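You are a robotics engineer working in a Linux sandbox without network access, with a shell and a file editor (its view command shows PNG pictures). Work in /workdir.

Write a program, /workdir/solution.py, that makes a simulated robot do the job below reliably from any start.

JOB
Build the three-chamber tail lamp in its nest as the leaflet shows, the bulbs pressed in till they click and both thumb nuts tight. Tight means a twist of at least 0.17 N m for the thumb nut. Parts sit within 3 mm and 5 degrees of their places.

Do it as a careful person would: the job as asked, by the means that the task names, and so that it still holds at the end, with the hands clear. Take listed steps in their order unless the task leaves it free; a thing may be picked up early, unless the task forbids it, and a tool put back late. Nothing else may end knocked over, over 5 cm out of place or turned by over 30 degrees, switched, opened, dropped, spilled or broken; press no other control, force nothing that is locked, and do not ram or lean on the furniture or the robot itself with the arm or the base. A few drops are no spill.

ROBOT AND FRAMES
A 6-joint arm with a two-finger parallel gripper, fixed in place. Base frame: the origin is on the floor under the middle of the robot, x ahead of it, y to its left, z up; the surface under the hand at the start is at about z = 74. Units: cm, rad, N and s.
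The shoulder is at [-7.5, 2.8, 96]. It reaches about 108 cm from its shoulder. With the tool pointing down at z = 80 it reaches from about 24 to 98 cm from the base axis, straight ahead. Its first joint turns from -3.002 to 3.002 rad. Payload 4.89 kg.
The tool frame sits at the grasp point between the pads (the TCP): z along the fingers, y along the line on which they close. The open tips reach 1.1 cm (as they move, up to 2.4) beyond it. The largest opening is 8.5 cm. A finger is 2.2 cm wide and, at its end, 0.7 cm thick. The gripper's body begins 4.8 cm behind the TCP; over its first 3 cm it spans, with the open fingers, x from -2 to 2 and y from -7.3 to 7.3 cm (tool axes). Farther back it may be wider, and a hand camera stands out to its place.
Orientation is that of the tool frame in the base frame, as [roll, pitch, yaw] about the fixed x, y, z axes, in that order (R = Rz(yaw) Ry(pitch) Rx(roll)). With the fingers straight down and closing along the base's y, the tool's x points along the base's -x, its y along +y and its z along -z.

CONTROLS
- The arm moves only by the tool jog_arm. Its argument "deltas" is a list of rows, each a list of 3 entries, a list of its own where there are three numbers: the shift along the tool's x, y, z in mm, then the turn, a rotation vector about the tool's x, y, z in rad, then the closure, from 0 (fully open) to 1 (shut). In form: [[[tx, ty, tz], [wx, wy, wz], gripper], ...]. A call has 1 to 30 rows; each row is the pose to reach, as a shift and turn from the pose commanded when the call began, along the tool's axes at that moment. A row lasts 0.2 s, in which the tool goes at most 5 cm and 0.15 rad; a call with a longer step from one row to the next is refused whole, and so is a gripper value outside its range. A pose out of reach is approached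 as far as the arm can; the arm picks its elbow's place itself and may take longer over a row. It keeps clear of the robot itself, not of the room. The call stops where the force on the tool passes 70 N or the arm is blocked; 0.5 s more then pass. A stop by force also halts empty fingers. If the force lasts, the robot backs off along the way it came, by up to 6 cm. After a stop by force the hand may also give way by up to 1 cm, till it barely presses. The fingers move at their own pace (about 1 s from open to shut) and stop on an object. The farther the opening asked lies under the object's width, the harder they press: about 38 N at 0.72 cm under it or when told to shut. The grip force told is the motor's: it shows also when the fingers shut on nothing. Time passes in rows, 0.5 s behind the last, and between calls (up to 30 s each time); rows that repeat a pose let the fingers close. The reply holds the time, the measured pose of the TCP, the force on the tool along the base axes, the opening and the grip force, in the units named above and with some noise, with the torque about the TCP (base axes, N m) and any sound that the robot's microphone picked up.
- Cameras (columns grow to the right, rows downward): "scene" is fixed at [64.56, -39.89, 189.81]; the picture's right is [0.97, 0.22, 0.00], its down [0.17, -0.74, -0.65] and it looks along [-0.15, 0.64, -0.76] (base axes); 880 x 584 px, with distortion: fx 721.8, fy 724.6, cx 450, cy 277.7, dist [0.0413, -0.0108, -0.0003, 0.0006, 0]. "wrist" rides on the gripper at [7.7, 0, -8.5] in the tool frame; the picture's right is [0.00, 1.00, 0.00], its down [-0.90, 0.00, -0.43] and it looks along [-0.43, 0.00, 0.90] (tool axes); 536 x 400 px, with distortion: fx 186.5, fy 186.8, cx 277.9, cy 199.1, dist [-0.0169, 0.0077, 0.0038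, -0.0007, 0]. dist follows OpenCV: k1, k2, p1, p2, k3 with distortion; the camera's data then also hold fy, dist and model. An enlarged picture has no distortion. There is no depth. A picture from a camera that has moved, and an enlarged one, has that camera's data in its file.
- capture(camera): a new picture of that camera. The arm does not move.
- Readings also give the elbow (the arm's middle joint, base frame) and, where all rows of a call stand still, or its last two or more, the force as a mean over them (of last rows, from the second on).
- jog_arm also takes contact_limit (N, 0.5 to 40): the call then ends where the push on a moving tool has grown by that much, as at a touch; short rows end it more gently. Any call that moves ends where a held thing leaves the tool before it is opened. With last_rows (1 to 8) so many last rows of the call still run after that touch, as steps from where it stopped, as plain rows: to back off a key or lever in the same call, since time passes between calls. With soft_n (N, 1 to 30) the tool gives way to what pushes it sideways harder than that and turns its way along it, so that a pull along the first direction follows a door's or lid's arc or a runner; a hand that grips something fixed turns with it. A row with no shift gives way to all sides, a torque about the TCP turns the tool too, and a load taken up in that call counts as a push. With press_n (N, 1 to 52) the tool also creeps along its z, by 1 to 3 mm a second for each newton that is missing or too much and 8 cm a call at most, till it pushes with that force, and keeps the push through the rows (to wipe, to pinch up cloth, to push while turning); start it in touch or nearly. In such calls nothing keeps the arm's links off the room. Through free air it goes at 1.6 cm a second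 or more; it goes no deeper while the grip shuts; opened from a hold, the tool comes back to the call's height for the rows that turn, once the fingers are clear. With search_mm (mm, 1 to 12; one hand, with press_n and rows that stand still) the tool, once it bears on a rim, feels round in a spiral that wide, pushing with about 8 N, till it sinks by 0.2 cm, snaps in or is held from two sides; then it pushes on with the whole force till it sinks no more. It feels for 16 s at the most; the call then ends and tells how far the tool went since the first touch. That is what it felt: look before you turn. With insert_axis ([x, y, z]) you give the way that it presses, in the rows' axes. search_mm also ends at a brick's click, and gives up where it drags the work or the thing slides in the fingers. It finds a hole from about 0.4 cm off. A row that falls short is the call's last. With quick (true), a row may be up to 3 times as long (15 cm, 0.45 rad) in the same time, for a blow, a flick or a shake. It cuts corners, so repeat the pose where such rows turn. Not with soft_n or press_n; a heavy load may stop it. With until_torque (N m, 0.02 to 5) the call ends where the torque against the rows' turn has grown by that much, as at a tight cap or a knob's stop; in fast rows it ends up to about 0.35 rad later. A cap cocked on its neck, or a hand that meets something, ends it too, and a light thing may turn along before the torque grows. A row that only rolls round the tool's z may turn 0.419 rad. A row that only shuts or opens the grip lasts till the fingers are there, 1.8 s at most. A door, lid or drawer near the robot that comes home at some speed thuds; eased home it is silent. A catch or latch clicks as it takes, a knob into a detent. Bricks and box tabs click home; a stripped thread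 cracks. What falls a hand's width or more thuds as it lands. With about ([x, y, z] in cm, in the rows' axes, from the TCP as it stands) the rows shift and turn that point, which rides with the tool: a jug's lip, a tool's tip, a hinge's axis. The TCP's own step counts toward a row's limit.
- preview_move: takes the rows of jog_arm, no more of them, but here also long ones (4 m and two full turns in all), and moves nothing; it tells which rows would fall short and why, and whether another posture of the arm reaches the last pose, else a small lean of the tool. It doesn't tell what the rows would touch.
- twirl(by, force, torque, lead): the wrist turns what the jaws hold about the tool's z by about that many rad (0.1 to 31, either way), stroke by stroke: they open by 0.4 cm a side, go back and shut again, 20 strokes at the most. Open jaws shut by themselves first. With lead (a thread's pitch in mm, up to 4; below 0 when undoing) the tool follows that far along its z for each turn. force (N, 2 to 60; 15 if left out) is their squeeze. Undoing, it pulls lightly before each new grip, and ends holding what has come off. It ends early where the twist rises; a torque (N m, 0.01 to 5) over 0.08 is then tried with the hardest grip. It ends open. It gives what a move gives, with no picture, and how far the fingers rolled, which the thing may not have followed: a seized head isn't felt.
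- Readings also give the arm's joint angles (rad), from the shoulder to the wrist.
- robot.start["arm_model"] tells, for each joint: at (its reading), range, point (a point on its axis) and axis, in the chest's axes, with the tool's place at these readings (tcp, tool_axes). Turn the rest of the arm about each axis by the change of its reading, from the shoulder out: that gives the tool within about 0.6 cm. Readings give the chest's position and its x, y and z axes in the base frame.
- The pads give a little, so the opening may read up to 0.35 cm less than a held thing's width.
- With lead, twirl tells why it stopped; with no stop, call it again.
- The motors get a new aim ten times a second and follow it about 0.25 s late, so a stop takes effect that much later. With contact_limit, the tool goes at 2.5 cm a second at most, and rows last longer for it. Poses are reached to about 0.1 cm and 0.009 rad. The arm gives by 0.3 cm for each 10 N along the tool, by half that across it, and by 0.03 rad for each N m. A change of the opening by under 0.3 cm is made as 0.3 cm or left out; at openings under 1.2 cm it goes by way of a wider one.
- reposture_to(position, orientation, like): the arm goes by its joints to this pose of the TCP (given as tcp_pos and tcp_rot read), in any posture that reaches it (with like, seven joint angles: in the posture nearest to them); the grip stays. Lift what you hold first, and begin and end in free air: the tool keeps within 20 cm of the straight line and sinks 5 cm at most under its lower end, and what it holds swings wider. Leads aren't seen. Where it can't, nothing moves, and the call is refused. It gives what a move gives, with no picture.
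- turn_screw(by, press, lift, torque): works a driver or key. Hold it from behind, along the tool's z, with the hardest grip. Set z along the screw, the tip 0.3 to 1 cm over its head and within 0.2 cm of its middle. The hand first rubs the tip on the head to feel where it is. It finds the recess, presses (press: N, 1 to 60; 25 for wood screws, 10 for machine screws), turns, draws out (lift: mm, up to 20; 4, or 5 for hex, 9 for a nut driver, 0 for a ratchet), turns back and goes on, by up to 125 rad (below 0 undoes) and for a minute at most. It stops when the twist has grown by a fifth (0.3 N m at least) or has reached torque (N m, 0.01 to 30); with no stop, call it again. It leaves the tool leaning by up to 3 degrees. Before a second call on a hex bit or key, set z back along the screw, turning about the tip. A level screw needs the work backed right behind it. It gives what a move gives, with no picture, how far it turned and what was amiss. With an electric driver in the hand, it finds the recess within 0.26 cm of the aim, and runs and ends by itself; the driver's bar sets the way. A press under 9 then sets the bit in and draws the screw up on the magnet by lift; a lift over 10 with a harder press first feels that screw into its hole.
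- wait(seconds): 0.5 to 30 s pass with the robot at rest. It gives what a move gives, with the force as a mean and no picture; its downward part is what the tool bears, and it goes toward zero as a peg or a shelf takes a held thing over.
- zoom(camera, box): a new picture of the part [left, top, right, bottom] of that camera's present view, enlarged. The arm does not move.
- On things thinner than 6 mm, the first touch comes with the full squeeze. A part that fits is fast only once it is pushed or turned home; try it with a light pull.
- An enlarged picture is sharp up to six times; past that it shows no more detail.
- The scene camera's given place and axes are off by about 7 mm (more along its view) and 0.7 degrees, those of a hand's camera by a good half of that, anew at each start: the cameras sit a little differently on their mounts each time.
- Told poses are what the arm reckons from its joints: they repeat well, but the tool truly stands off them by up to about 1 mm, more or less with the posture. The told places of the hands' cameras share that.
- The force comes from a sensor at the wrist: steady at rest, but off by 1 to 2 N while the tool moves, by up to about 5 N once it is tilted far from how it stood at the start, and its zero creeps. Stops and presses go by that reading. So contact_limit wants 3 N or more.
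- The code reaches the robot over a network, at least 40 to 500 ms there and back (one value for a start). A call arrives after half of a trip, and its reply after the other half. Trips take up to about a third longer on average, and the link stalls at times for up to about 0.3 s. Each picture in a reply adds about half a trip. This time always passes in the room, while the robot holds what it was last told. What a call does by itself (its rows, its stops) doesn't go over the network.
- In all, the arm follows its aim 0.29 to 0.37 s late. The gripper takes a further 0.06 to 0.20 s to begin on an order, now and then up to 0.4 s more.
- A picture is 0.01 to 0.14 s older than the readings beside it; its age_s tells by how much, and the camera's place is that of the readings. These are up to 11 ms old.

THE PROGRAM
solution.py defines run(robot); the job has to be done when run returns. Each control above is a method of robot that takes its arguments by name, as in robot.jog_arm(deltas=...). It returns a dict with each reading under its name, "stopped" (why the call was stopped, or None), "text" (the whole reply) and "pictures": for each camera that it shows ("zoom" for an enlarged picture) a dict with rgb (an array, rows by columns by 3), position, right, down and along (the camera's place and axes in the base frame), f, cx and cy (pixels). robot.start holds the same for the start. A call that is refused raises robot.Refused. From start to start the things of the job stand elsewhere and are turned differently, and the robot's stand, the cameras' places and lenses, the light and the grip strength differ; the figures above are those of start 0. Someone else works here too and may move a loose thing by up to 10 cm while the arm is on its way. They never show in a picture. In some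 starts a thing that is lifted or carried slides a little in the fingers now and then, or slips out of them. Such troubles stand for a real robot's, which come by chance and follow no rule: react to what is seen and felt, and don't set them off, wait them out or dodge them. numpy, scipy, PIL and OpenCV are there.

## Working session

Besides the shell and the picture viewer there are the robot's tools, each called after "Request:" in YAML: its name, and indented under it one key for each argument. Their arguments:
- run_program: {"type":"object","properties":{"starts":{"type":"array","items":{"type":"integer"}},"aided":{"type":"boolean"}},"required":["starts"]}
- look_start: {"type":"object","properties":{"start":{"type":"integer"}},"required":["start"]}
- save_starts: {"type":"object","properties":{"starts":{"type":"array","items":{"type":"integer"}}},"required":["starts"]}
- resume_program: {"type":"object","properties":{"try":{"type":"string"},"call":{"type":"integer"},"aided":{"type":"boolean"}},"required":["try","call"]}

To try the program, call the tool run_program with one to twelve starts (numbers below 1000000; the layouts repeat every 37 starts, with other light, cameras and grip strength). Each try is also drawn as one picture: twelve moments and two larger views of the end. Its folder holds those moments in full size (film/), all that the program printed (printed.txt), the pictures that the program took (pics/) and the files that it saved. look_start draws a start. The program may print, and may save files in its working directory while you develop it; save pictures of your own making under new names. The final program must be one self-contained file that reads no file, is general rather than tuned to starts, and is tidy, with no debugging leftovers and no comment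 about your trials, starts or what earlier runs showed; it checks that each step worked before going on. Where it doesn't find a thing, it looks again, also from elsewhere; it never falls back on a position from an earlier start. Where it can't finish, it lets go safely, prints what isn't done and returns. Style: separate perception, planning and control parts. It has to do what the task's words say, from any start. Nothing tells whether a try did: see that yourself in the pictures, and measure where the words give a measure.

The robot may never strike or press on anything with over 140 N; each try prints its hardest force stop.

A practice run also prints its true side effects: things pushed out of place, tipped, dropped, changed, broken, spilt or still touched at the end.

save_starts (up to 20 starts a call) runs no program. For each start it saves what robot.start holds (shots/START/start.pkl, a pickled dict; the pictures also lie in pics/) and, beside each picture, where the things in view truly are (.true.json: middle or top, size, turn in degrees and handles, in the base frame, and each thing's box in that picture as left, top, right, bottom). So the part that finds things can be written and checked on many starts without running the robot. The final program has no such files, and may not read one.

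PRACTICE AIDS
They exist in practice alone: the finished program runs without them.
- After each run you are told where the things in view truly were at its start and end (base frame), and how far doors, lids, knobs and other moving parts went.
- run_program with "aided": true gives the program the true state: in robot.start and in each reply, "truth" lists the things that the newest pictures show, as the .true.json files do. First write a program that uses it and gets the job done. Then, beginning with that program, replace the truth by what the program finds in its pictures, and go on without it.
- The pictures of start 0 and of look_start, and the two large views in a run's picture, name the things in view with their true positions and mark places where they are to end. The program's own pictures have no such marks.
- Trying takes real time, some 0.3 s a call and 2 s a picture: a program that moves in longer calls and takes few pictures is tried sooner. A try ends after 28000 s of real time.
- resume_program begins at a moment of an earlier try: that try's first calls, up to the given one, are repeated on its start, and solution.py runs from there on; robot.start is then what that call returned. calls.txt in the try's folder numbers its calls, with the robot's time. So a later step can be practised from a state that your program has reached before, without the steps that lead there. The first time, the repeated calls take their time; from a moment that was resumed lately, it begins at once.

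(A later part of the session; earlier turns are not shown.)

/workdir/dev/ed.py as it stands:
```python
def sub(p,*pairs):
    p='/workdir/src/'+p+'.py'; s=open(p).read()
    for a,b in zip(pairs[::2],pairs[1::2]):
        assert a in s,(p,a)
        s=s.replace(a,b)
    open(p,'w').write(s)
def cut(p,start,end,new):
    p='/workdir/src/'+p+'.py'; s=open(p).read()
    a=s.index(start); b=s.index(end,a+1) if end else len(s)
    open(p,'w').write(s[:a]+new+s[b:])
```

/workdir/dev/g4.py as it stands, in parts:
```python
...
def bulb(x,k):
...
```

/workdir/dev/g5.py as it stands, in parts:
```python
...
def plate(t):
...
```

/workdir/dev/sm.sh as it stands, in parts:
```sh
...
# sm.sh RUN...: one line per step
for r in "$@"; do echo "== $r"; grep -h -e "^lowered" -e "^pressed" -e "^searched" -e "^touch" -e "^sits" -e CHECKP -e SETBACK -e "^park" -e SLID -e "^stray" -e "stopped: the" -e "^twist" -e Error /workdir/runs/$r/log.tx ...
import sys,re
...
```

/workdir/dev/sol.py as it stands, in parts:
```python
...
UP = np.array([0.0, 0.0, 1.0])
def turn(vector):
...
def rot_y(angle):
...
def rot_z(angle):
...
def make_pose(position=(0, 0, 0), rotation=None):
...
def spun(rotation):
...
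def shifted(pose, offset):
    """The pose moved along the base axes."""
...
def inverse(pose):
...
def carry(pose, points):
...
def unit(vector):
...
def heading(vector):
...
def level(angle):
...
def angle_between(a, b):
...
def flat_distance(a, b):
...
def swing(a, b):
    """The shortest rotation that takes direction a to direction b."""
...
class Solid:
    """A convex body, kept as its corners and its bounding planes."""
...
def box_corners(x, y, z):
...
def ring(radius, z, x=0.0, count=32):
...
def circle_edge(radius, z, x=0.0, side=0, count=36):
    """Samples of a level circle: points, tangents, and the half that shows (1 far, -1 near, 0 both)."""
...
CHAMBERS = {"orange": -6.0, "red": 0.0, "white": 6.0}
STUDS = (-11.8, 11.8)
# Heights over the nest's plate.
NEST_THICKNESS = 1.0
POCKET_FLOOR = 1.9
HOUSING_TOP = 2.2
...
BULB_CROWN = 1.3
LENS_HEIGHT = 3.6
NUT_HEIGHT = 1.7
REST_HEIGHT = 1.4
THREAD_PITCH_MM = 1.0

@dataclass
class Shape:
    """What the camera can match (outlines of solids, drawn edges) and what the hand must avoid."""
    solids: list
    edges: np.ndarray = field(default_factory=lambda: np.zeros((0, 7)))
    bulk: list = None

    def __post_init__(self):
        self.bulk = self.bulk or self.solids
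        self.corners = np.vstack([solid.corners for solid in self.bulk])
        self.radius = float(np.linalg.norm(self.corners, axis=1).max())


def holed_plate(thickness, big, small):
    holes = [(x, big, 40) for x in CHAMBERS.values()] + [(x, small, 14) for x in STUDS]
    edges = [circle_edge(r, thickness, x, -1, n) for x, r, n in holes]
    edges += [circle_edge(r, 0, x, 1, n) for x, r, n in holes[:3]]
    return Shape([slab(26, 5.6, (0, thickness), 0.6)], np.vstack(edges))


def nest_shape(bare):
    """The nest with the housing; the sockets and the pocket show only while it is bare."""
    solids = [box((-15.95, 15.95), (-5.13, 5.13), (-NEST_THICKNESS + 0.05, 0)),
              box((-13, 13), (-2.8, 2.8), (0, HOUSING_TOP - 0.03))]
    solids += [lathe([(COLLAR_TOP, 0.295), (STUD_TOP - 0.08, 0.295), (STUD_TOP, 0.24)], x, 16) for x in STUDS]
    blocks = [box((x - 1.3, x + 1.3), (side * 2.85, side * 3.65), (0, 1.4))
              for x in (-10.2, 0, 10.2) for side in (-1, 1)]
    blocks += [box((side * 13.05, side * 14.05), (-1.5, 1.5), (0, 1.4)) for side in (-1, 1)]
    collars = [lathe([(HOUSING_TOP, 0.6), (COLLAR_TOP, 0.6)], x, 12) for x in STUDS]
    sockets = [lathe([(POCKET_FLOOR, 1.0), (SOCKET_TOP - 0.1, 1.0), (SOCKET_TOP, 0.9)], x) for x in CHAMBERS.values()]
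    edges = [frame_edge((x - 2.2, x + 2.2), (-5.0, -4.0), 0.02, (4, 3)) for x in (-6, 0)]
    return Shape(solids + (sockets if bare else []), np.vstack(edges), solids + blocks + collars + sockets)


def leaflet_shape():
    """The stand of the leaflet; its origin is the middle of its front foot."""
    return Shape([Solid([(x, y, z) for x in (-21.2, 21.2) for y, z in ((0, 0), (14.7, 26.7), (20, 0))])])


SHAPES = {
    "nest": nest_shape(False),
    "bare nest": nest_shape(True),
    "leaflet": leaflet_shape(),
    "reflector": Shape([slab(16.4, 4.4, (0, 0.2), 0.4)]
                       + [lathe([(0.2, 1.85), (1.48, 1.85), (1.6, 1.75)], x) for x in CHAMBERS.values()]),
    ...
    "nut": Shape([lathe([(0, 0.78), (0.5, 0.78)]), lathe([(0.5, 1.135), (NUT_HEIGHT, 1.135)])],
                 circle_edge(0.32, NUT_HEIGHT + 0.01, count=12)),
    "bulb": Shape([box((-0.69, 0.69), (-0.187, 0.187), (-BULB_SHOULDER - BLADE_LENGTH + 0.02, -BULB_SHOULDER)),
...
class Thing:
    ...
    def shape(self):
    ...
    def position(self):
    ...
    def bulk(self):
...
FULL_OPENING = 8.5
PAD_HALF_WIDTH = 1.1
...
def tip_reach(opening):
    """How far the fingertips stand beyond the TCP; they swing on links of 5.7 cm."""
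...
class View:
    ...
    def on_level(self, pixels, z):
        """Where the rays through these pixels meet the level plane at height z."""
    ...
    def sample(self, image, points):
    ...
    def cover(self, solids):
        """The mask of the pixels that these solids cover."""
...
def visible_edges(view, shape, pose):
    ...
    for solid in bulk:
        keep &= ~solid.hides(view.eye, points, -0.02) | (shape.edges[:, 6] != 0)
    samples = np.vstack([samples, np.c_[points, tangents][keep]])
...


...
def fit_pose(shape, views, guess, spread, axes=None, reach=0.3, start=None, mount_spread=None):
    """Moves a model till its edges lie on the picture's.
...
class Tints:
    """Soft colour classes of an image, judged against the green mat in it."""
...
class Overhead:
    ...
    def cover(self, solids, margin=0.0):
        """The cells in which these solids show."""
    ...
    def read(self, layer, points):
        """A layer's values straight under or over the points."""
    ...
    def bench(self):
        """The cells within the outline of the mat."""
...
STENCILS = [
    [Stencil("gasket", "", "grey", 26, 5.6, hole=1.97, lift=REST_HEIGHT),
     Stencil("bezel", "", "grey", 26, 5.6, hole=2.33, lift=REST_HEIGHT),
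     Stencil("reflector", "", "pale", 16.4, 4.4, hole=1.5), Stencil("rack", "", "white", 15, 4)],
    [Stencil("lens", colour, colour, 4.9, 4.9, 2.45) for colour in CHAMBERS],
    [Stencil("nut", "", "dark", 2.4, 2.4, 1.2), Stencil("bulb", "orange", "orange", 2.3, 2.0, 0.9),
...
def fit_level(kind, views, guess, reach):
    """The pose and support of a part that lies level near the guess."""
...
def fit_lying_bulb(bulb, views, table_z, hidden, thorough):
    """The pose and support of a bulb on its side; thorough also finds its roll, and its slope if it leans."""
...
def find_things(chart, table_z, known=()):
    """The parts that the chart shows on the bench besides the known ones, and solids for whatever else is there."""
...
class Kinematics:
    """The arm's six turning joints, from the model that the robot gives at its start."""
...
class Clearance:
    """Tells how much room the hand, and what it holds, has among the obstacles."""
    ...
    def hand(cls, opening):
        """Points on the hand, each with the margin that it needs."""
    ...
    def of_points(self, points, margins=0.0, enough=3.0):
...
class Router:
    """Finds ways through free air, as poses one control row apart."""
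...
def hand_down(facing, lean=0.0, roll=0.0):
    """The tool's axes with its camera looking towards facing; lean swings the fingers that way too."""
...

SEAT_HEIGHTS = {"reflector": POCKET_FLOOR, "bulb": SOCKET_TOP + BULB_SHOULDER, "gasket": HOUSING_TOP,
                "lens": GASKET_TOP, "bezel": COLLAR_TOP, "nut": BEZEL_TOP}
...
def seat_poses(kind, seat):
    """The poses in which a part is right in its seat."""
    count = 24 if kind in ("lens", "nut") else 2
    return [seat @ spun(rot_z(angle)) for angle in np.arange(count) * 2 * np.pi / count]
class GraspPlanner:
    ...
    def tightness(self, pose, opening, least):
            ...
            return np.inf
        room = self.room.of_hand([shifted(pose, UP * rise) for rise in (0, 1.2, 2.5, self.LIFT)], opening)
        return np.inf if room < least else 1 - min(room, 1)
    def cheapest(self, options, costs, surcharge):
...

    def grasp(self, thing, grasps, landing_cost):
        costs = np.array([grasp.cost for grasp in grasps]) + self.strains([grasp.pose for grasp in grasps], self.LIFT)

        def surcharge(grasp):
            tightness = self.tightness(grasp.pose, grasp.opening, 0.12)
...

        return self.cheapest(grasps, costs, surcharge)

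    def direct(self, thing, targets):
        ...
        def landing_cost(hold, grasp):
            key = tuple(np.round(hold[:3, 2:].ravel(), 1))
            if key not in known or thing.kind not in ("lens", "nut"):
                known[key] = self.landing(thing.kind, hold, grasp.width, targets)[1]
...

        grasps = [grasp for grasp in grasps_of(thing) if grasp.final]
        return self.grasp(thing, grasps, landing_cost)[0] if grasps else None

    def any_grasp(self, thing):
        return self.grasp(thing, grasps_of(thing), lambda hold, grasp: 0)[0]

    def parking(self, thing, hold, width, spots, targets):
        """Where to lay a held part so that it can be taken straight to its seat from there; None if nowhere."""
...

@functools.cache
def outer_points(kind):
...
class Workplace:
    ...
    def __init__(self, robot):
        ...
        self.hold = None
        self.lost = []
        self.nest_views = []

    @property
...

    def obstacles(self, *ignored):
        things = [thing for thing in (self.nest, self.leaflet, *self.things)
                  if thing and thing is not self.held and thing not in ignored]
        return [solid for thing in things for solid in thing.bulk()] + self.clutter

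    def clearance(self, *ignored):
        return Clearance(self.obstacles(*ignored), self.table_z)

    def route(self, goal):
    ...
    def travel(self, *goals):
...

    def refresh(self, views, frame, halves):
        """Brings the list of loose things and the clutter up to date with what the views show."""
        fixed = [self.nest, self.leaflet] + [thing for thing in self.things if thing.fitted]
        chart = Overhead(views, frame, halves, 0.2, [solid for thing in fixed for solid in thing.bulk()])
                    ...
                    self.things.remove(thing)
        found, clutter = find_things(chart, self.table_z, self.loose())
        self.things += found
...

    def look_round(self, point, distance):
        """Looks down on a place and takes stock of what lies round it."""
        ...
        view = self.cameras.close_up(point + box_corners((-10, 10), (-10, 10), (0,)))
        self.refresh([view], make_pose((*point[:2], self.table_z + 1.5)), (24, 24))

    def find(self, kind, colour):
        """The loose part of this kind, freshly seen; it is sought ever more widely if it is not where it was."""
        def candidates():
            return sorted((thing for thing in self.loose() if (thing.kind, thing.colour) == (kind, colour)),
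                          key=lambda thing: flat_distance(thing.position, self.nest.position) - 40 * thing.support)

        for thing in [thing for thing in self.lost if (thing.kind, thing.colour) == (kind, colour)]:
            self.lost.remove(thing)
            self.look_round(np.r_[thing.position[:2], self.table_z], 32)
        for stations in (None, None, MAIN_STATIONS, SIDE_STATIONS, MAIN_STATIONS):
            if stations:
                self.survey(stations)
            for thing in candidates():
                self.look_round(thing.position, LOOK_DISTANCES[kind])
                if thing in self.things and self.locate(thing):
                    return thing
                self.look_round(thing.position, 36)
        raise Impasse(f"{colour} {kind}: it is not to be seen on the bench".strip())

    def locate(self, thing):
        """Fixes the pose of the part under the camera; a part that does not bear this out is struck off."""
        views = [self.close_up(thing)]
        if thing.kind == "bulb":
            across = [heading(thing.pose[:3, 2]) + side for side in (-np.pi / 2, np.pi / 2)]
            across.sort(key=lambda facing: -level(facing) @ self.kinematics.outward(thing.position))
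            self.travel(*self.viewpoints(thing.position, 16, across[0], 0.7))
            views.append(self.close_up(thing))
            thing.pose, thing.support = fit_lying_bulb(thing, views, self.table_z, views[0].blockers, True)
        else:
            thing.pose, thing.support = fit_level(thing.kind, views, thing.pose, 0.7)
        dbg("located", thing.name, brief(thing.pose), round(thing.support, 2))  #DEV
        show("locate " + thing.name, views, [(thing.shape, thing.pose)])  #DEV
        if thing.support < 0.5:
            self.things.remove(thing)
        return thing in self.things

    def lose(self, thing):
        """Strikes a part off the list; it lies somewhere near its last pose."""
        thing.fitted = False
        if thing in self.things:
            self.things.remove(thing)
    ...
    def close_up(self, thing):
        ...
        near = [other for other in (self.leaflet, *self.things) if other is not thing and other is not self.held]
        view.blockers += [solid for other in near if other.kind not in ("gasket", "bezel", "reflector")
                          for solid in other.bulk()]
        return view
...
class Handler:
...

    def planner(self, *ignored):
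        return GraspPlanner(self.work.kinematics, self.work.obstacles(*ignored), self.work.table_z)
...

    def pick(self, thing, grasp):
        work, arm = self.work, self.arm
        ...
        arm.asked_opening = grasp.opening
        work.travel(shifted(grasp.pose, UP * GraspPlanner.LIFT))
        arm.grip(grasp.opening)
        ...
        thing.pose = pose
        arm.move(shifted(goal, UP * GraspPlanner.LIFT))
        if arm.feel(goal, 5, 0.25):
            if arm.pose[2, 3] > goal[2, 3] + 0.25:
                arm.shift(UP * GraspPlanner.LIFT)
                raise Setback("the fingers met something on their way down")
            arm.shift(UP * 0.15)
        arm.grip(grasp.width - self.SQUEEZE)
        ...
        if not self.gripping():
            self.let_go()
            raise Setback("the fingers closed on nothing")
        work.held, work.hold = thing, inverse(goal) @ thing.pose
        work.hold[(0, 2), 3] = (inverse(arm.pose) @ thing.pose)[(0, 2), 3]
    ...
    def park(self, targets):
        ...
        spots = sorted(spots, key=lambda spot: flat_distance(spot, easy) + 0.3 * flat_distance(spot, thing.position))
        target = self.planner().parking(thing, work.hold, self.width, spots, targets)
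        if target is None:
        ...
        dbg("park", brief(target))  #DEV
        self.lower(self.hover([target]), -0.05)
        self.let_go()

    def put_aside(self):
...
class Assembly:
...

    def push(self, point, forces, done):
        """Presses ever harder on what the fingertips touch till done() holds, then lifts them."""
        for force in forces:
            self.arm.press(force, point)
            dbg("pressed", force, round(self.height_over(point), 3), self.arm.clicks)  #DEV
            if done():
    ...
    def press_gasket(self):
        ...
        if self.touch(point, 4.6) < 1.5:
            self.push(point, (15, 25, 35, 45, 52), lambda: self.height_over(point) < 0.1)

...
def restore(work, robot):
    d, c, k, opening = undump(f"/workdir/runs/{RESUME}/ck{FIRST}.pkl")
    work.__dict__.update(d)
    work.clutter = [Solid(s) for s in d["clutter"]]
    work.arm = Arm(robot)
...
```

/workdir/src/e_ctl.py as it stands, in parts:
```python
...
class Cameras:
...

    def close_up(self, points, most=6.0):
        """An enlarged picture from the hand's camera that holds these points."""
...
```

View /workdir/dev/v.png

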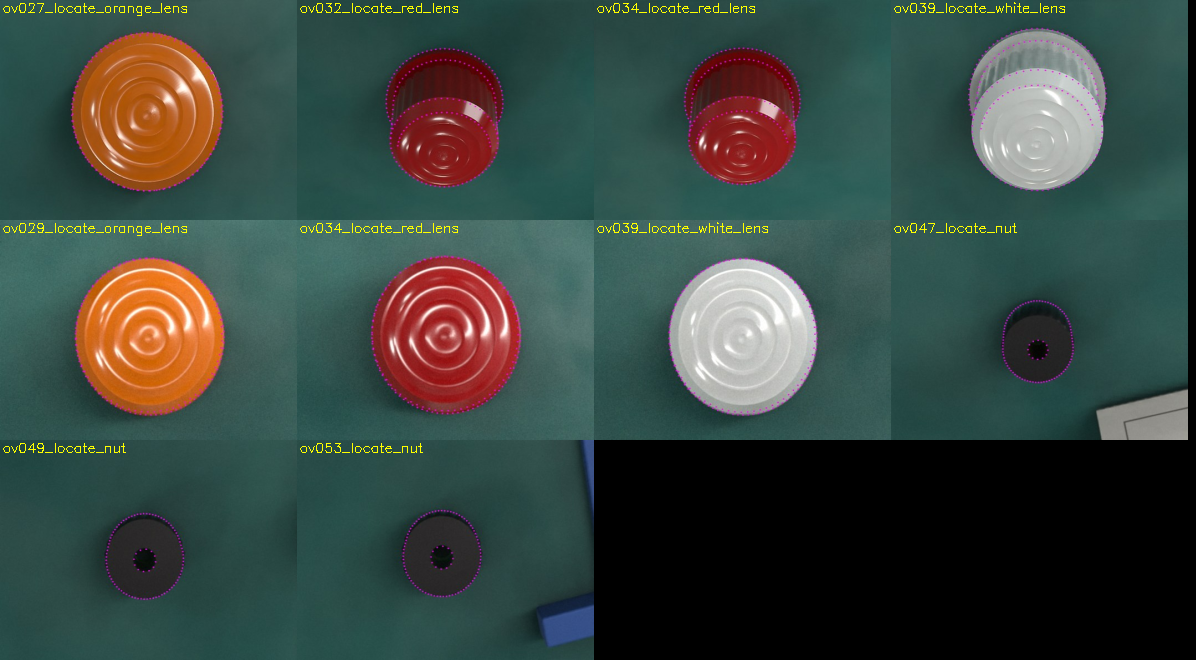

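```bash
cd /workdir && cat > src/c_find2.py <<'EOF'
# ======================================================================================
# Perception: a part that lies anyhow
# ======================================================================================

def changes(view, before, z):
    """The pixels that differ from an earlier view from the same place; what both show lies near the height z."""
    pixels = np.dstack(np.meshgrid(*[np.arange(size) for size in view.size]))
    earlier = before.sample(before.smooth, view.on_level(pixels, z))
    unknown = earlier.sum(2) == 0
    earlier *= np.median((view.smooth / (earlier + 1))[~unknown], axis=0)
    slack = np.ones((5, 5))
    gap = np.maximum(view.smooth - cv2.dilate(earlier, slack), cv2.erode(earlier, slack) - view.smooth)
    return (gap > 5 + 0.1 * earlier).any(2) | unknown


class Trace:
    """How ill each pixel of a view fits a sought part: not at all on unexplained patches of its tint, most on the mat."""

    def __init__(self, view, thing, known, changed=True):
        self.view = view
        tints = Tints(view.smooth)
        scale = view.focal[0] / np.linalg.norm(thing.position - view.eye)
        tint = next(each.tint for group in STENCILS for each in group
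                    if (each.kind, each.colour) == (thing.kind, thing.colour))
        covered = view.cover([*view.blockers, *known])
        fresh = (cv2.distanceTransform(np.uint8(~covered), cv2.DIST_L2, 3) > 0.15 * scale) & changed
        likely = cv2.morphologyEx(np.uint8(fresh & (getattr(tints, tint) > 0.5)), cv2.MORPH_OPEN, np.ones((3, 3)))
        labels = ndimage.label(likely)[0]
        largest = 2.5 * np.prod(np.sort(np.ptp(thing.shape.corners, axis=0))[1:]) * scale ** 2
        likely[np.bincount(labels.ravel())[labels] > largest] = 0
        distance = cv2.distanceTransform(1 - likely, cv2.DIST_L2, 3).clip(0, 1e4) / scale
        weight = np.select([(tints.mat > 0.5) & ~covered, fresh & (tints.blue + tints.yellow < 0.5)], [1.0, 0.3], 0.5)
        self.fit = np.float32(0.5 - weight * distance / (distance + 0.3))

    def misfit(self, points):
        return 0.5 - self.view.sample(self.fit, points)


def probe_points(shape):
    """About a hundred points on the part's rims and corners."""
    points = np.vstack([solid.corners for solid in shape.solids] + [shape.edges[:, :3]])
    chosen = [0]
    gaps = np.full(len(points), np.inf)
    while len(chosen) < 100:
        gaps = np.minimum(gaps, np.linalg.norm(points - points[chosen[-1]], axis=1))
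        chosen.append(gaps.argmax())
    return points[chosen]


def silhouette_poses(thing, traces, reach, table_z):
    """Unlike poses within reach of the part's last place in which it would explain the traces, best first.

    Random poses on the likely spots are bettered by ever smaller random steps.
    """
    dice = np.random.default_rng(0)
    probes = probe_points(thing.shape)
    middle = probes.mean(0)
    probes = probes - middle
    arms = np.sqrt((probes ** 2).sum(1).mean() - (probes ** 2).mean(0))

    def misfit(places, axes):
        points = probes @ axes.transpose(0, 2, 1) + places[:, None]
        sunk = np.maximum(table_z - points[..., 2].min(1), 0)
        return np.mean([trace.misfit(points).mean(1) for trace in traces], 0) + 0.5 * sunk

    across = np.arange(-reach, reach, 0.4)
    spots = box_corners(thing.position[0] + across, thing.position[1] + across, table_z + np.arange(0.3, 9, 0.4))
    spots = spots.reshape(len(across), -1, 3)
    costs = np.mean([trace.misfit(spots) for trace in traces], 0)
    if costs.min() > 0.35:
        return []
    count = 12000
    axes = Rotation.from_quat(dice.normal(size=(count, 4))).as_matrix()
    if thing.kind in PLATES:
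        axes = turn(dice.uniform(-np.pi, np.pi, (count, 1)) * UP) @ turn(dice.normal(size=(count, 3)) * (0.3, 0.12, 0))
    places = dice.choice(spots[costs < costs.min() + 0.1], count)
    places -= np.einsum("nij,nj->ni", axes, dice.choice(probes, count))
    costs = misfit(places, axes)
    for keep, stride in zip(np.geomspace(400, 60, 30).astype(int), np.geomspace(0.6, 0.03, 30)):
        best = np.repeat(np.argsort(costs)[:keep], 8)
        steps = dice.normal(size=(len(best), 6)) * stride * (np.arange(len(best)) % 8 > 0)[:, None]
        places, axes = places[best] + steps[:, :3], axes[best] @ turn(steps[:, 3:] / arms)
        costs = misfit(places, axes)
        best = costs.reshape(keep, 8).argmin(1) + 8 * np.arange(keep)
        places, axes, costs = places[best], axes[best], costs[best]
    poses = []
    for index in np.argsort(costs):
        pose = make_pose(places[index] - axes[index] @ middle, axes[index])
        if len(poses) < 8 and all(mismatch(thing.kind, pose, other) > 0.35 for other in poses):
            poses.append(pose)
    return poses


def mismatch(kind, pose, other):
    """How far the part's points lie apart in two poses, its symmetries aside."""
    corners = SHAPES[kind].corners
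    relative = inverse(other) @ pose
    relative = relative @ spun(rot_z(-heading(relative[:3, 0]) if kind in ROUND else np.pi * (relative[0, 0] < 0)))
    return float(np.linalg.norm(carry(relative, corners) - corners, axis=1).max())


def fit_anyhow(thing, traces, reach, solids, table_z):
    """The pose and support of a part that has tumbled or leans. It has to rest on the bench or on one of the solids."""
    views = [trace.view for trace in traces]
    probes = probe_points(thing.shape)
    best = (0.0, thing.pose, 0.0)
    for start in silhouette_poses(thing, traces, reach, table_z):
        pose, support = fit_pose(thing.shape, views, start, (0.5, 0.5, 0.5, 0.2, 0.2, 0.2), reach=0.4)
        points = carry(pose, probes)
        misfit = np.mean([trace.misfit(points[None]).mean() for trace in traces])
        gap = np.min([points[:, 2] - table_z] + [solid.distance(points) for solid in solids])
        merit = support - misfit - 0.3 * min(abs(gap), 0.6)
        dbg("      guess", brief(pose), "support %.2f misfit %.2f gap %.2f merit %.2f" % (support, misfit, gap, merit))  #DEV
        best = max(best, (merit, pose, support), key=lambda each: each[0])
    return best[1:]


EOF
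python3 - <<'EOF'
import sys; sys.path.insert(0,'/workdir/dev')
from ed import *
sub('a_base', '''STUDS = (-11.8, 11.8)
''', '''STUDS = (-11.8, 11.8)
PLATES = ("reflector", "gasket", "bezel")
ROUND = ("lens", "nut")
''', '''                 circle_edge(0.32, NUT_HEIGHT + 0.01, count=12)),''', '''                 np.vstack([circle_edge(0.32, z, count=12) for z in (-0.01, NUT_HEIGHT + 0.01)])),''')
sub('b_see', "(shape.edges[:, 6] != 0)", "(shape.edges[:, 6] > 0)")
cut('d_plan2', '@dataclass\nclass Grasp', 'SEAT_HEIGHTS', '''@dataclass
class Grasp:
    """The tool's pose on a part. final tells whether the part can be fitted from this hold."""
    pose: np.ndarray
    width: float
    opening: float
    cost: float
    final: bool = True


def pinch(tip, axes, width, gap, cost, final=True):
    """The grasp that brings the middle of the fingertips' ends to a point."""
    return Grasp(make_pose(tip - tip_reach(width) * axes[:, 2], axes), width, width + 2 * gap, cost, final)


def backed(pose, distance):
    """The tool's pose moved upwards in the plane of its pads."""
    return shifted(pose, distance * unit(UP - pose[2, 1] * pose[:3, 1]))


def bulb_grasps(bulb):
    """Slanted holds from the dome's side, from which a lying bulb can be stood up; any others only shift it."""
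    slope = np.arcsin(np.clip(bulb.pose[2, 2], -1, 1))
    directions = heading(bulb.pose[:3, 2]) + np.arange(8 if slope > 1.35 else 1) * np.pi / 4
    for direction, gap, lean in itertools.product(directions, (0.6, 0.35), np.radians(np.arange(-60, 61, 5))):
        off_axis = np.pi / 2 - lean - slope
        tip = bulb.position + UP * max(-0.6, PAD_HALF_WIDTH * abs(np.sin(lean)) - 0.85)
        cost = 0.6 - gap
        if 0.45 < off_axis < 0.95:
            axes = hand_down(direction + np.pi, lean) @ rot_z(np.pi)
            yield pinch(tip, axes, 2.0, gap, cost + 2 * abs(off_axis - 0.7))
        for flip in (0, np.pi) if round(np.degrees(lean)) % 15 == 0 else ():
            yield pinch(tip, hand_down(direction + np.pi, lean) @ rot_z(flip), 2.0, gap, cost + abs(lean), False)


def round_grasps(thing, width, low, high, final_slant):
    """Holds across a lens or nut, with the pads between the heights low and high on it.

    Those come cheapest from which it can be set upright, or else laid on its side, with the least lean of the hand.
    """
    axis = thing.pose[:3, 2]
    floor = carry(thing.pose, thing.shape.corners)[:, 2].min() + 0.12
    for gap, lean, facing in itertools.product((0.7, 0.4), (0, 0.25, -0.25, 0.5, -0.5, 0.78, -0.78),
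                                               np.arange(24) * np.pi / 12):
        axes = hand_down(facing, lean)
        skew = axes[:, 1] @ axis
        axes = swing(axes[:, 1], axes[:, 1] - skew * axis) @ axes
        slant = angle_between(axes[:, 2], -axis)
        over_flange = thing.kind == "lens" and slant > 1.75
        if abs(skew) > 0.25 or over_flange and slant < 2.2:
            continue
        corner = PAD_HALF_WIDTH * np.sin(slant)
        tip = thing.position + axis * (low + corner if slant < 1.75 else high - corner)
        tip += min(corner, 0.75) * np.cross(axis, unit(np.cross(axes[:, 2], axis)))
        tip[2] = max(tip[2], floor + PAD_HALF_WIDTH * abs(axes[2, 0]))
        later_lean, detour = (slant, 0) if slant < 1.0 else (abs(slant - np.pi / 2), 2)
        cost = 0.7 - gap + 2 * max(abs(lean), later_lean) + detour + abs(skew)
        yield pinch(tip, axes, FLANGE_WIDTH if over_flange else width, gap, cost, slant < final_slant)


def end_grasps(thing):
    """Holds from end to end of a bulb, lens or nut that lies on its side; they serve to shift it into the open."""
    axis = thing.pose[:3, 2]
    low, high = thing.shape.corners[:, 2].min(), thing.shape.corners[:, 2].max()
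    for gap, lean, side in itertools.product((0.6, 0.35), (0, 0.3, -0.3, 0.6, -0.6), (-1, 1)):
        axes = hand_down(heading(axis) - side * np.pi / 2, lean)
        tip = thing.position + axis * (low + high) / 2 + UP * max(-0.6, PAD_HALF_WIDTH * abs(np.sin(lean)) - 0.85)
        if abs(axis[2]) < 0.45:
            yield pinch(tip, swing(axes[:, 1], side * axis) @ axes, high - low, gap, 6 - gap + abs(lean), False)


def plate_grasps(plate, places, width, lows):
    """Holds across a long part; the gasket and the bezel are fitted only when held near their middles."""
    for gap, x, low, flip, lean in itertools.product((0.7, 0.4), places, lows, (0, np.pi), (0, 0.2, -0.2, 0.4, -0.4)):
        tip = carry(plate.pose, (x, 0, low + PAD_HALF_WIDTH * abs(np.sin(lean))))
        cost = 0.7 - gap + 0.1 * abs(x) + 3 * abs(lean) + 3 * (low - lows[0])
        yield pinch(tip, plate.pose[:3, :3] @ hand_down(flip, lean), width, gap, cost, x in places[:3])


def grasps_of(thing):
    if thing.kind == "bulb":
        return [*bulb_grasps(thing), *end_grasps(thing)]
    if thing.kind == "lens":
        return [*round_grasps(thing, 4.5, 0.9, 2.9, 0.55), *end_grasps(thing)]
    if thing.kind == "nut":
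        return [*round_grasps(thing, 2.34, 0.4, 1.55, 0.15), *end_grasps(thing)]
    if thing.kind == "reflector":
        return list(plate_grasps(thing, (0, -6, 6), 3.7, (0.45,)))
    return list(plate_grasps(thing, (0, -3, 3, -6, 6), 5.6, (-0.1, 0.1)))


''')
sub('a_base', 'LENS_HEIGHT = 3.6\n', 'LENS_HEIGHT = 3.6\nFLANGE_WIDTH = 5.14\n')
sub('d_plan2', '[shifted(pose, UP * rise) for rise in (0, 1.2, 2.5, self.LIFT)]', '[backed(pose, rise) for rise in (0, 1.2, 2.5, self.LIFT)]',
   '24 if kind in ("lens", "nut") else 2', '24 if kind in ROUND else 2', 'thing.kind not in ("lens", "nut")', 'thing.kind not in ROUND')
cut('d_plan2', '    def parking', '@functools.cache', '''    def parking(self, kind, hold, width, spots, targets):
        """Where to lay a held part so that it can be taken better from there; None if nowhere."""
        for resting in resting_poses(kind, hold):
            last_stop = kind not in ROUND or resting[2, 2] > 0.5
            for spot in spots:
                poses = [shifted(spun(rot_z(angle)) @ resting, spot) for angle in np.arange(12) * np.pi / 6]
                poses = [pose for pose in poses if self.room.of_points(carry(pose, outer_points(kind))) > 2]
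                while poses:
                    pose = self.landing(kind, hold, width, poses)[0]
                    if pose is None:
                        break
                    thing = Thing(kind, pose)
                    if self.direct(thing, targets) if last_stop else self.any_grasp(thing, 2.5):
                        return pose
                    poses = [other for other in poses if other is not pose]
        return None


def resting_poses(kind, hold):
    """The poses in which a part held so can be set on a level top at the origin; upright comes before lying."""
    ways = {"bulb": [(-0.05, 0.97)], "lens": [(np.pi / 2, 0), (-0.13, 2.55)], "nut": [(np.pi / 2, 0), (0, 1.135)]}
    options = [hand_down(0, lean) @ hold[:3, :3] for lean in np.radians(sorted(range(-58, 59, 2), key=abs))]
    for slope, height in ways.get(kind, [(np.pi / 2, 0.15)]):
        misses = [abs(np.arcsin(np.clip(axes[2, 2], -1, 1)) - slope) for axes in options]
        axes = next(axes for axes, miss in zip(options, misses) if miss < min(misses) + 0.02)
        if min(misses) < 0.3:
            wanted = np.cos(slope) * level(heading(axes[:, 2])) + np.sin(slope) * UP
            yield make_pose(UP * height, swing(axes[:, 2], wanted) @ axes)


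''')
sub('d_plan2', '''    def any_grasp(self, thing):
        return self.grasp(thing, grasps_of(thing), lambda hold, grasp: 0)[0]
''', '''    def any_grasp(self, thing, dearest=np.inf):
        return self.grasp(thing, [grasp for grasp in grasps_of(thing) if grasp.cost < dearest], lambda hold, grasp: 0)[0]
''', '''    def grasp(self, thing, grasps, landing_cost):
''', '''    def grasp(self, thing, grasps, landing_cost):
        if not grasps:
            return None
''', "        return self.cheapest(grasps, costs, surcharge)\n", "        return self.cheapest(grasps, costs, surcharge)[0]\n",
 "lambda hold, grasp: 0)[0]", "lambda hold, grasp: 0)",
 '''        grasps = [grasp for grasp in grasps_of(thing) if grasp.final]
        return self.grasp(thing, grasps, landing_cost)[0] if grasps else None
''', '''        return self.grasp(thing, [grasp for grasp in grasps_of(thing) if grasp.final], landing_cost)
''')

cut('f_job', '    def find(self', '    def close_up', '''    def find(self, kind, colour):
        """The loose part of this kind, freshly seen; it is sought ever more widely if it is not where it was."""
        def alike(things):
            return [thing for thing in things if (thing.kind, thing.colour) == (kind, colour)]

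        for thing in alike(self.lost):
            self.lost.remove(thing)
            if self.seek(thing):
                return thing
        for stations in (None, None, MAIN_STATIONS, SIDE_STATIONS, MAIN_STATIONS):
            if stations:
                self.survey(stations)
            for thing in sorted(alike(self.loose()),
                                key=lambda thing: flat_distance(thing.position, self.nest.position) - 40 * thing.support):
                self.look_round(thing.position, LOOK_DISTANCES[kind])
                if thing in self.things and self.locate(thing):
                    return thing
                self.look_round(thing.position, 36)
            if stations and not alike(self.loose()):
                for place in self.odd_patches(kind):
                    thing = Thing(kind, make_pose(place), colour)
                    if self.seek(thing):
                        return thing
        raise Impasse(f"{colour} {kind}: it is not to be seen on the bench".strip())

    def odd_patches(self, kind):
        """Places where the bench shows something unknown that is big enough to be such a part, and then the nest."""
        least = 0.3 * np.ptp(SHAPES[kind].corners, axis=0).max()
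        patches = sorted((solid for solid in self.clutter if solid.radius > least), key=lambda solid: solid.radius)
        return [solid.middle for solid in patches[:6]] + [self.nest.position]

    def locate(self, thing):
        """Fixes the pose of the part under the camera; a part that does not bear this out is struck off."""
        views = [self.close_up(thing)]
        if thing.kind == "bulb":
            across = [heading(thing.pose[:3, 2]) + side for side in (-np.pi / 2, np.pi / 2)]
            across.sort(key=lambda facing: -level(facing) @ self.kinematics.outward(thing.position))
            self.travel(*self.viewpoints(thing.position, 16, across[0], 0.7))
            views.append(self.close_up(thing))
            thing.pose, thing.support = fit_lying_bulb(thing, views, self.table_z, views[0].blockers, True)
        else:
            thing.pose, thing.support = fit_level(thing.kind, views, thing.pose, 0.7)
        dbg("located", thing.name, brief(thing.pose), round(thing.support, 2))  #DEV
        show("locate " + thing.name, views, [(thing.shape, thing.pose)])  #DEV
        if thing.support > (0.5 if thing.kind in ROUND else 0.7) and thing.kind not in self.upset:
            return True
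        self.things.remove(thing)
        return self.examine(thing) and self.enter(thing)

    def lose(self, thing):
        """Strikes a part off the list; it lies somewhere near its last pose, and maybe not as it should."""
        thing.fitted = False
        if thing in self.things:
            self.things.remove(thing)
        self.lost.append(thing)
        self.upset.add(thing.kind)

    def enter(self, thing):
        """Puts a part on the list and takes stock of what lies round it."""
        self.things = [other for other in self.things if other.fitted or other.kind != thing.kind
                       or flat_distance(other.position, thing.position) > 1.5]
        self.look_round(thing.position, 30, thing)
        self.things.append(thing)
        return True

    def seek(self, thing):
        """Looks for a stray part on the nest, if it was last near there, and round its last place."""
        last = make_pose((*thing.position[:2], self.table_z + 1.5))
        if (np.abs(carry(inverse(self.nest.pose), thing.position)[:2]) < (22, 12)).all():
            if self.seek_on_nest(thing, self.look_over_nest()):
                return self.enter(thing)
        thing.pose = last
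        views = self.look_about(thing.position, 32, 13 + thing.shape.radius / 2)
        traces = [Trace(view, thing, self.solids()) for view in views]
        return self.fit_anyhow(thing, traces, 16, 0.3) and self.examine(thing) and self.enter(thing)

    def seek_on_nest(self, thing, views):
        """Tells a part on or by the nest from the rest by what has changed there."""
        thing.pose = self.on_nest(0, 0, 2)
        loose = [solid for other in self.loose() for solid in other.bulk()]
        traces = [Trace(view, thing, loose, changes(view, before, thing.position[2]))
                  for view, before in zip(views, self.nest_views)]
        dump(f"nest{_shots[0] + 1}", (views, self.nest_views))  #DEV
        return self.fit_anyhow(thing, traces, 22, 0.25) and self.examine(thing, traces)

    def examine(self, thing, traces=()):
        """Fixes the pose of a part that is not on the list from close views all round, however it lies."""
        middle = carry(thing.pose, thing.shape.corners.mean(0))
        views = self.look_about(middle, LOOK_DISTANCES[thing.kind] - 2, thing.shape.radius + 1.5)
        traces = [*traces, *[Trace(view, thing, self.solids()) for view in views]]
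        return self.fit_anyhow(thing, traces, thing.shape.radius + 2, 0.42)

    def fit_anyhow(self, thing, traces, reach, least):
        dump(f"stray{_shots[0] + 1}", (thing, [t.view for t in traces], [t.fit for t in traces], reach, self.things, self.nest, self.leaflet))  #DEV
        thing.pose, thing.support = fit_anyhow(thing, traces, reach, self.solids(), self.table_z)
        dbg("stray", thing.name, brief(thing.pose), round(thing.support, 2))  #DEV
        show("stray " + thing.name, [t.view for t in traces[-3:]], [(thing.shape, thing.pose)])  #DEV
        return thing.support > least

    def look_about(self, point, distance, half):
        """Views of a place from its left, from above and from its right."""
        self.arm.asked_opening = FULL_OPENING
        outward = heading(self.kinematics.outward(point))
        views = []
        for swivel, slant in ((-1.2, 0.6), (0, 0), (1.2, 0.6)):
            self.travel(*self.viewpoints(point, distance, outward + swivel, slant))
            views.append(self.cameras.close_up(point + np.vstack([ring(half, z) for z in (-1, 1)])))
            views[-1].blockers += self.leaflet.bulk()
        return views

    def look_over_nest(self):
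        """Three views of the nest, from the same places each time."""
        self.arm.asked_opening = FULL_OPENING
        views = []
        for index, (x, slant) in enumerate(((-12, 0.5), (0, 0.0), (12, 0.5))):
            options = self.viewpoints(self.on_nest(x, 0, 2)[:3, 3], 28, heading(self.nest.pose[:3, 1]), slant)
            self.travel(*[view.tool for view in self.nest_views[index:index + 1]], *options)
            views.append(self.cameras.close_up(carry(self.nest.pose, box_corners((-19, 19), (-8, 8), (2,)))))
        return views

    def watch_nest(self):
        """Takes the views of the nest by which a part that falls on it can later be told from the rest."""
        self.nest_views = self.look_over_nest()

    def sits(self, part):
        """Whether the nest shows the part at its pose, at a glance or else at a closer look."""
        views = self.look_over_nest()
        pose, support = fit_pose(part.shape, views, part.pose, (0.2, 0.2, 0.2, 0.005, 0.02, 0.02), reach=0.3)
        dbg("sits", part.name, brief(inverse(part.pose) @ pose), round(support, 2), round(mismatch(part.kind, pose, part.pose), 2))  #DEV
        show("sits", views, [(part.shape, pose)])  #DEV
        if support < 0.58 or mismatch(part.kind, pose, part.pose) > 0.28:
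            seen = Thing(part.kind, part.pose, part.colour)
            if not self.seek_on_nest(seen, views) or mismatch(part.kind, seen.pose, part.pose) > 0.3:
                return False
        self.nest_views = views
        return True

''')
sub('f_job', "        self.lost = []\n", "        self.lost = []\n        self.upset = set()\n",
'''    def obstacles(self, *ignored):
        things = [thing for thing in (self.nest, self.leaflet, *self.things)
                  if thing and thing is not self.held and thing not in ignored]
        return [solid for thing in things for solid in thing.bulk()] + self.clutter

    def clearance(self, *ignored):
        return Clearance(self.obstacles(*ignored), self.table_z)
''', '''    def solids(self, ignored=None):
        """The bodies of the known things that stand on the bench."""
        things = [thing for thing in (self.nest, self.leaflet, *self.things) if thing not in (None, self.held, ignored)]
        return [solid for thing in things for solid in thing.bulk()]

    def obstacles(self, ignored=None):
        return self.solids(ignored) + self.clutter

    def clearance(self):
        return Clearance(self.obstacles(), self.table_z)
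''', '''    def refresh(self, views, frame, halves):
        """Brings the list of loose things and the clutter up to date with what the views show."""
''', '''    def refresh(self, views, frame, halves, *unlisted):
        """Brings the list of loose things and the clutter up to date with what the views show."""
''', "find_things(chart, self.table_z, self.loose())", "find_things(chart, self.table_z, [*self.loose(), *unlisted])",
 "def look_round(self, point, distance):", "def look_round(self, point, distance, *unlisted):",
 "self.table_z + 1.5)), (24, 24))", "self.table_z + 1.5)), (24, 24), *unlisted)",
 '''other.kind not in ("gasket", "bezel", "reflector")
                          for solid in other.bulk()]''', '''other.kind not in PLATES for solid in other.bulk()]''')
cut('g_handle', '    def planner', '    def pick', '''    def planner(self, obstacles=None):
        work = self.work
        return GraspPlanner(work.kinematics, work.obstacles() if obstacles is None else obstacles, work.table_z)

    def fetch(self, kind, colour, targets):
        """Finds a part and takes it so that it can go to one of the targets, shifting or righting it first if need be."""
        work = self.work
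        for _ in range(5):
            thing = work.find(kind, colour)
            planner = self.planner(work.obstacles(thing))
            grasp = (planner.direct(thing, targets) or planner.any_grasp(thing)
                     or self.planner(work.solids(thing)).any_grasp(thing))
            if grasp is None:
                raise Setback("there is no room for the fingers round it")
            self.pick(thing, grasp)
            if grasp.final and self.planner().landing(kind, work.hold, self.width, targets)[0] is not None:
                return thing
            self.park(targets)
        raise Setback("no hold was found from which it goes to its seat")

''')
sub('g_handle', "work.travel(shifted(grasp.pose, UP * GraspPlanner.LIFT))", "work.travel(backed(grasp.pose, GraspPlanner.LIFT))",
 "arm.move(shifted(goal, UP * GraspPlanner.LIFT))", "arm.move(backed(goal, GraspPlanner.LIFT))",
 '''                arm.shift(UP * GraspPlanner.LIFT)
                raise Setback("the fingers met''', '''                arm.move(backed(goal, GraspPlanner.LIFT))
                work.lose(thing)
                raise Setback("the fingers met''',
 '''            self.let_go()
            raise Setback("the fingers closed on nothing")''', '''            self.let_go()
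            work.lose(thing)
            raise Setback("the fingers did not close on it")''',
 "arm.shift(UP * 0.15)", "arm.shift(UP * 0.1)",
 "parking(thing, work.hold,", "parking(thing.kind, work.hold,",
 '''        self.lower(self.hover([target]), -0.05)
        self.let_go()
''', '''        self.lower(self.hover([target]), -0.2 if thing.kind in PLATES else -0.05)
        self.let_go()
        if thing.kind in work.upset:
            work.lose(thing)
''')
sub('h_build', '''            self.push(point, (15, 25, 35, 45, 52), lambda: self.height_over(point) < 0.1)''',
 '''            self.push(point, (15, 25, 35, 45, 52), lambda: self.height_over(point) < 0.1, wobble=0.25)''',
 '''    def push(self, point, forces, done):''', '''    def push(self, point, forces, done, wobble=0.0):''',
 '''            self.arm.press(force, point)
''', '''            self.arm.press(force, point, wobble * (force > forces[0]))
''')
sub('z_dev', '    work.__dict__.update(d)\n', '    work.upset = set()\n    work.__dict__.update(d)\n')
EOF
cat > dev/x_drop.py <<'EOF'
_hover = Handler.hover
_dropped = set()


def _hover_drop(self, targets):
    work, arm = self.work, self.arm
    thing = work.held
    key = _index[0]
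    if len(targets) == 1 or key in _dropped or key not in DROPS:
        return _hover(self, targets)
    _dropped.add(key)
    dice = np.random.default_rng(int(abs(arm.pose[0, 3]) * 100) + key + SEED)
    target = self.planner().landing(thing.kind, work.hold, self.width, targets)[0]
    for _ in range(30):
        how = DROPS[key]
        goal = self.tool_for(target, HOVER_HEIGHTS[thing.kind] + 1.5)
        if how == "nest":
            offset = work.nest.pose[:3, :3] @ (dice.uniform(-5, 5), dice.uniform(-4, 4), 0)
            twist = dice.normal(size=3) * (0.05, 0.05, 0.4)
        else:
            offset = work.nest.pose[:3, :3] @ (dice.uniform(-20, 20), dice.uniform(-14, -9), -1.5)
            twist = dice.normal(size=3) * ((0.15, 0.15, 0.5) if thing.kind in PLATES else (0.6, 0.6, 0.5))
        part = goal @ work.hold
        goal = make_pose(part[:3, 3] + offset, turn(twist) @ part[:3, :3]) @ inverse(work.hold)
        try:
            work.travel(goal, goal)
            break
        except Setback as s:
            if "no clear way" not in str(s):
                raise
    dbg("DROP", thing.name, how)
    arm.grip(min(arm.opening + 2.5, 8.5))
    raise Setback("dropped on purpose")


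Handler.hover = _hover_drop
EOF
cat > dev/x_cfg.py <<'EOF'
SEED = 0
DROPS = {0: "nest", 1: "nest", 2: "nest", 3: "mat", 4: "nest", 5: "nest", 6: "mat", 7: "nest", 8: "nest", 9: "nest", 10: "mat"}
EOF
sed -i 's/-e "^stray"/-e "^stray" -e "^DROP"/; s/^s=re.sub(r.sits (/s=re.sub(r"stray [a-z ]* \\[.*?\\] z\\[\\s*\\S+\\s+\\S+\\s+(\\S+)\\s*\\] h\\S+",r"stray z\\1",s); s=re.sub(r"SETBACK .*? cm ","!! ",s); s=re.sub(r"in hand .* SLID","slid",s)\n&/' dev/sm.sh; sed -i "s/r\"stray/r'stray/; s/h\\\\S+\",r\"stray z\\\\1\"/h\\\\S+',r'stray z\\\\1'/; s/r\"SETBACK .\*? cm \",\"!! \"/r'SETBACK .*? cm ','!! '/; s/r\"in hand .\* SLID\",\"slid\"/r'in hand .* SLID','slid'/" dev/sm.sh; cat dev/sm.sh | tail -4; python3 build.py dev/x_cfg.py dev/x_drop.py
```

```text
s=re.sub(r'(\d\.\d\d)\d+',r'\1',s); s=re.sub(r' +',' ',s); s=re.sub(r'pressed (\d+) (\S+)( \d+)?',r'p\1:\2',s); s=s.replace('lowered to','L').replace('touch at','T')
s=re.sub(r'stray [a-z ]* \[.*?\] z\[\s*\S+\s+\S+\s+(\S+)\s*\] h\S+',r'stray z\1',s); s=re.sub(r'SETBACK .*? cm ','!! ',s); s=re.sub(r'in hand .* SLID','slid',s)
s=re.sub(r'sits (.*?) \[(.*?)\] z\[.*?\] h\S+',r'sits[\2]',s)
print(s.replace('\n',' | ').replace('CHECKPOINT step','\n').replace(' call ','@'))"; done
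2428 lines
```

```bash
cd /workdir && cat > dev/t10.py <<'EOF'
import sys,time; sys.path.insert(0,'/workdir/dev')
exec(open('/workdir/dev/hdr.py').read())
work=load_work(sys.argv[1],5)
rng=np.random.default_rng(1)
for kind,slope,h in (("nut",0,1.135),("nut",-np.pi/2,1.7),("lens",-0.13,2.55),("lens",-np.pi/2,3.6),("lens",1.2,1.0),("bulb",1.5,2.2),("gasket",np.pi/2,0)):
  for rep in range(3):
    p=work.on_nest(rng.uniform(-25,25),rng.uniform(-18,-10),-1+h)[:3,3]
    th=Thing(kind,make_pose(p,rot_z(rng.uniform(0,6.28))@rot_y(np.pi/2-slope)))
    targets=seat_poses(kind,work.on_nest(11.8 if kind=="nut" else 0,0,SEAT_HEIGHTS[kind]))
    t=time.time(); out=[]
    for i in range(5):
        pl=GraspPlanner(work.kinematics,work.obstacles(),work.table_z)
        g=pl.direct(th,targets) or pl.any_grasp(th)
        if g is None: out.append("NOGRASP"); break
        hold=inverse(g.pose)@th.pose
        out.append("g(lean %.2f slant %.2f c%.1f %s)"%(angle_between(g.pose[:3,2],-UP),angle_between(g.pose[:3,2],-th.pose[:3,2]),g.cost,"F"*bool(g.final)))
        if g.final and pl.landing(kind,hold,g.width,targets)[0] is not None: break
        spots = work.mat_points * (1, 1, 0) + UP * work.table_z
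        easy = work.kinematics.points[0] + 62 * work.kinematics.outward(th.position)
        spots = sorted(spots, key=lambda spot: flat_distance(spot, easy) + 0.3 * flat_distance(spot, th.position))
        pose=pl.parking(kind,hold,g.width,spots,targets)
        if pose is None: out.append("NOPARK"); break
        th.pose=pose; out.append("z%.2f"%pose[2,2])
    print(kind,round(slope,2),*out,"%.1fs"%(time.time()-t),flush=True)
EOF
cat > dev/hdr.py <<'EOF'
import importlib.util, os, pickle, glob
spec=importlib.util.spec_from_file_location("sol","/workdir/dev/sol.py"); sol=importlib.util.module_from_spec(spec); sys.modules["sol"]=sol; spec.loader.exec_module(sol)
globals().update({k:v for k,v in sol.__dict__.items() if not k.startswith("__")})
def load_work(run,k):
    d,c,kin,opening=undump(f"/workdir/runs/{run}/ck{k}.pkl")
    work=Workplace.__new__(Workplace); work.upset=set(); work.__dict__.update(d); work.clutter=[Solid(s) for s in d["clutter"]]
    work.kinematics=Kinematics.__new__(Kinematics); work.kinematics.__dict__.update(kin); work.router=Router(work.kinematics)
    return work
EOF
timeout 550 python3 dev/t10.py 024_start1; nproc
```

```text
nut 0 g(lean 0.00 slant 1.57 c2.1 ) z0.00 g(lean 0.00 slant 1.57 c2.0 ) z-0.00 g(lean 0.00 slant 1.57 c2.0 ) z0.00 g(lean 0.00 slant 1.57 c2.0 ) z-0.00 g(lean 0.00 slant 1.57 c2.0 ) z0.00 1.4s
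nut 0 NOGRASP 1.3s
nut 0 g(lean 0.78 slant 0.79 c1.6 ) z1.00 g(lean 0.00 slant 0.00 c0.0 F) 0.5s
nut -1.57 g(lean 0.78 slant 2.36 c3.6 ) NOPARK 51.0s
nut -1.57 g(lean 0.78 slant 2.36 c3.6 ) NOPARK 51.5s
nut -1.57 g(lean 0.78 slant 2.36 c3.6 ) NOPARK 51.4s
lens -0.13 g(lean 0.78 slant 0.92 c1.8 ) z1.00 g(lean 0.00 slant 0.00 c0.0 F) 1.9s
lens -0.13 g(lean 0.78 slant 0.92 c2.0 ) z1.00 g(lean 0.00 slant 0.00 c0.0 F) 1.9s
lens -0.13 NOGRASP 0.5s
lens -1.57 g(lean 0.78 slant 2.36 c3.6 ) z-0.13 g(lean 0.00 slant 1.70 c2.3 ) z-0.13 g(lean 0.00 slant 1.70 c2.3 ) z-0.13 g(lean 0.00 slant 1.70 c2.3 ) z-0.13 g(lean 0.00 slant 1.70 c2.3 ) z-0.13 1.5s
lens -1.57 g(lean 0.78 slant 2.36 c3.6 ) z-0.13 g(lean 0.00 slant 1.70 c2.3 ) z-0.13 g(lean 0.00 slant 1.70 c2.3 ) z-0.13 g(lean 0.00 slant 1.70 c2.3 ) z-0.13 g(lean 0.00 slant 1.70 c2.3 ) z-0.13 1.7s
lens -1.57 g(lean 0.78 slant 2.36 c3.6 ) z-0.13 g(lean 0.78 slant 0.92 c1.8 ) z1.00 g(lean 0.00 slant 0.00 c0.0 F) 2.4s
lens 1.2 g(lean 0.25 slant 0.12 c0.5 F) 2.8s
lens 1.2 g(lean 0.25 slant 0.12 c0.5 F) 3.3s
lens 1.2 g(lean 0.25 slant 0.12 c0.5 F) 3.6s
bulb 1.5 g(lean 0.61 slant 0.54 c0.0 F) 3.6s
bulb 1.5 g(lean 0.61 slant 0.54 c0.0 F) 3.3s
bulb 1.5 g(lean 0.61 slant 0.54 c0.0 F) 3.5s
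gasket 1.57 g(lean 0.00 slant 0.00 c0.0 F) 1.1s
gasket 1.57 g(lean 0.00 slant 0.00 c0.3 F) 0.7s
gasket 1.57 g(lean 0.00 slant 0.00 c0.0 F) 0.6s
2
```

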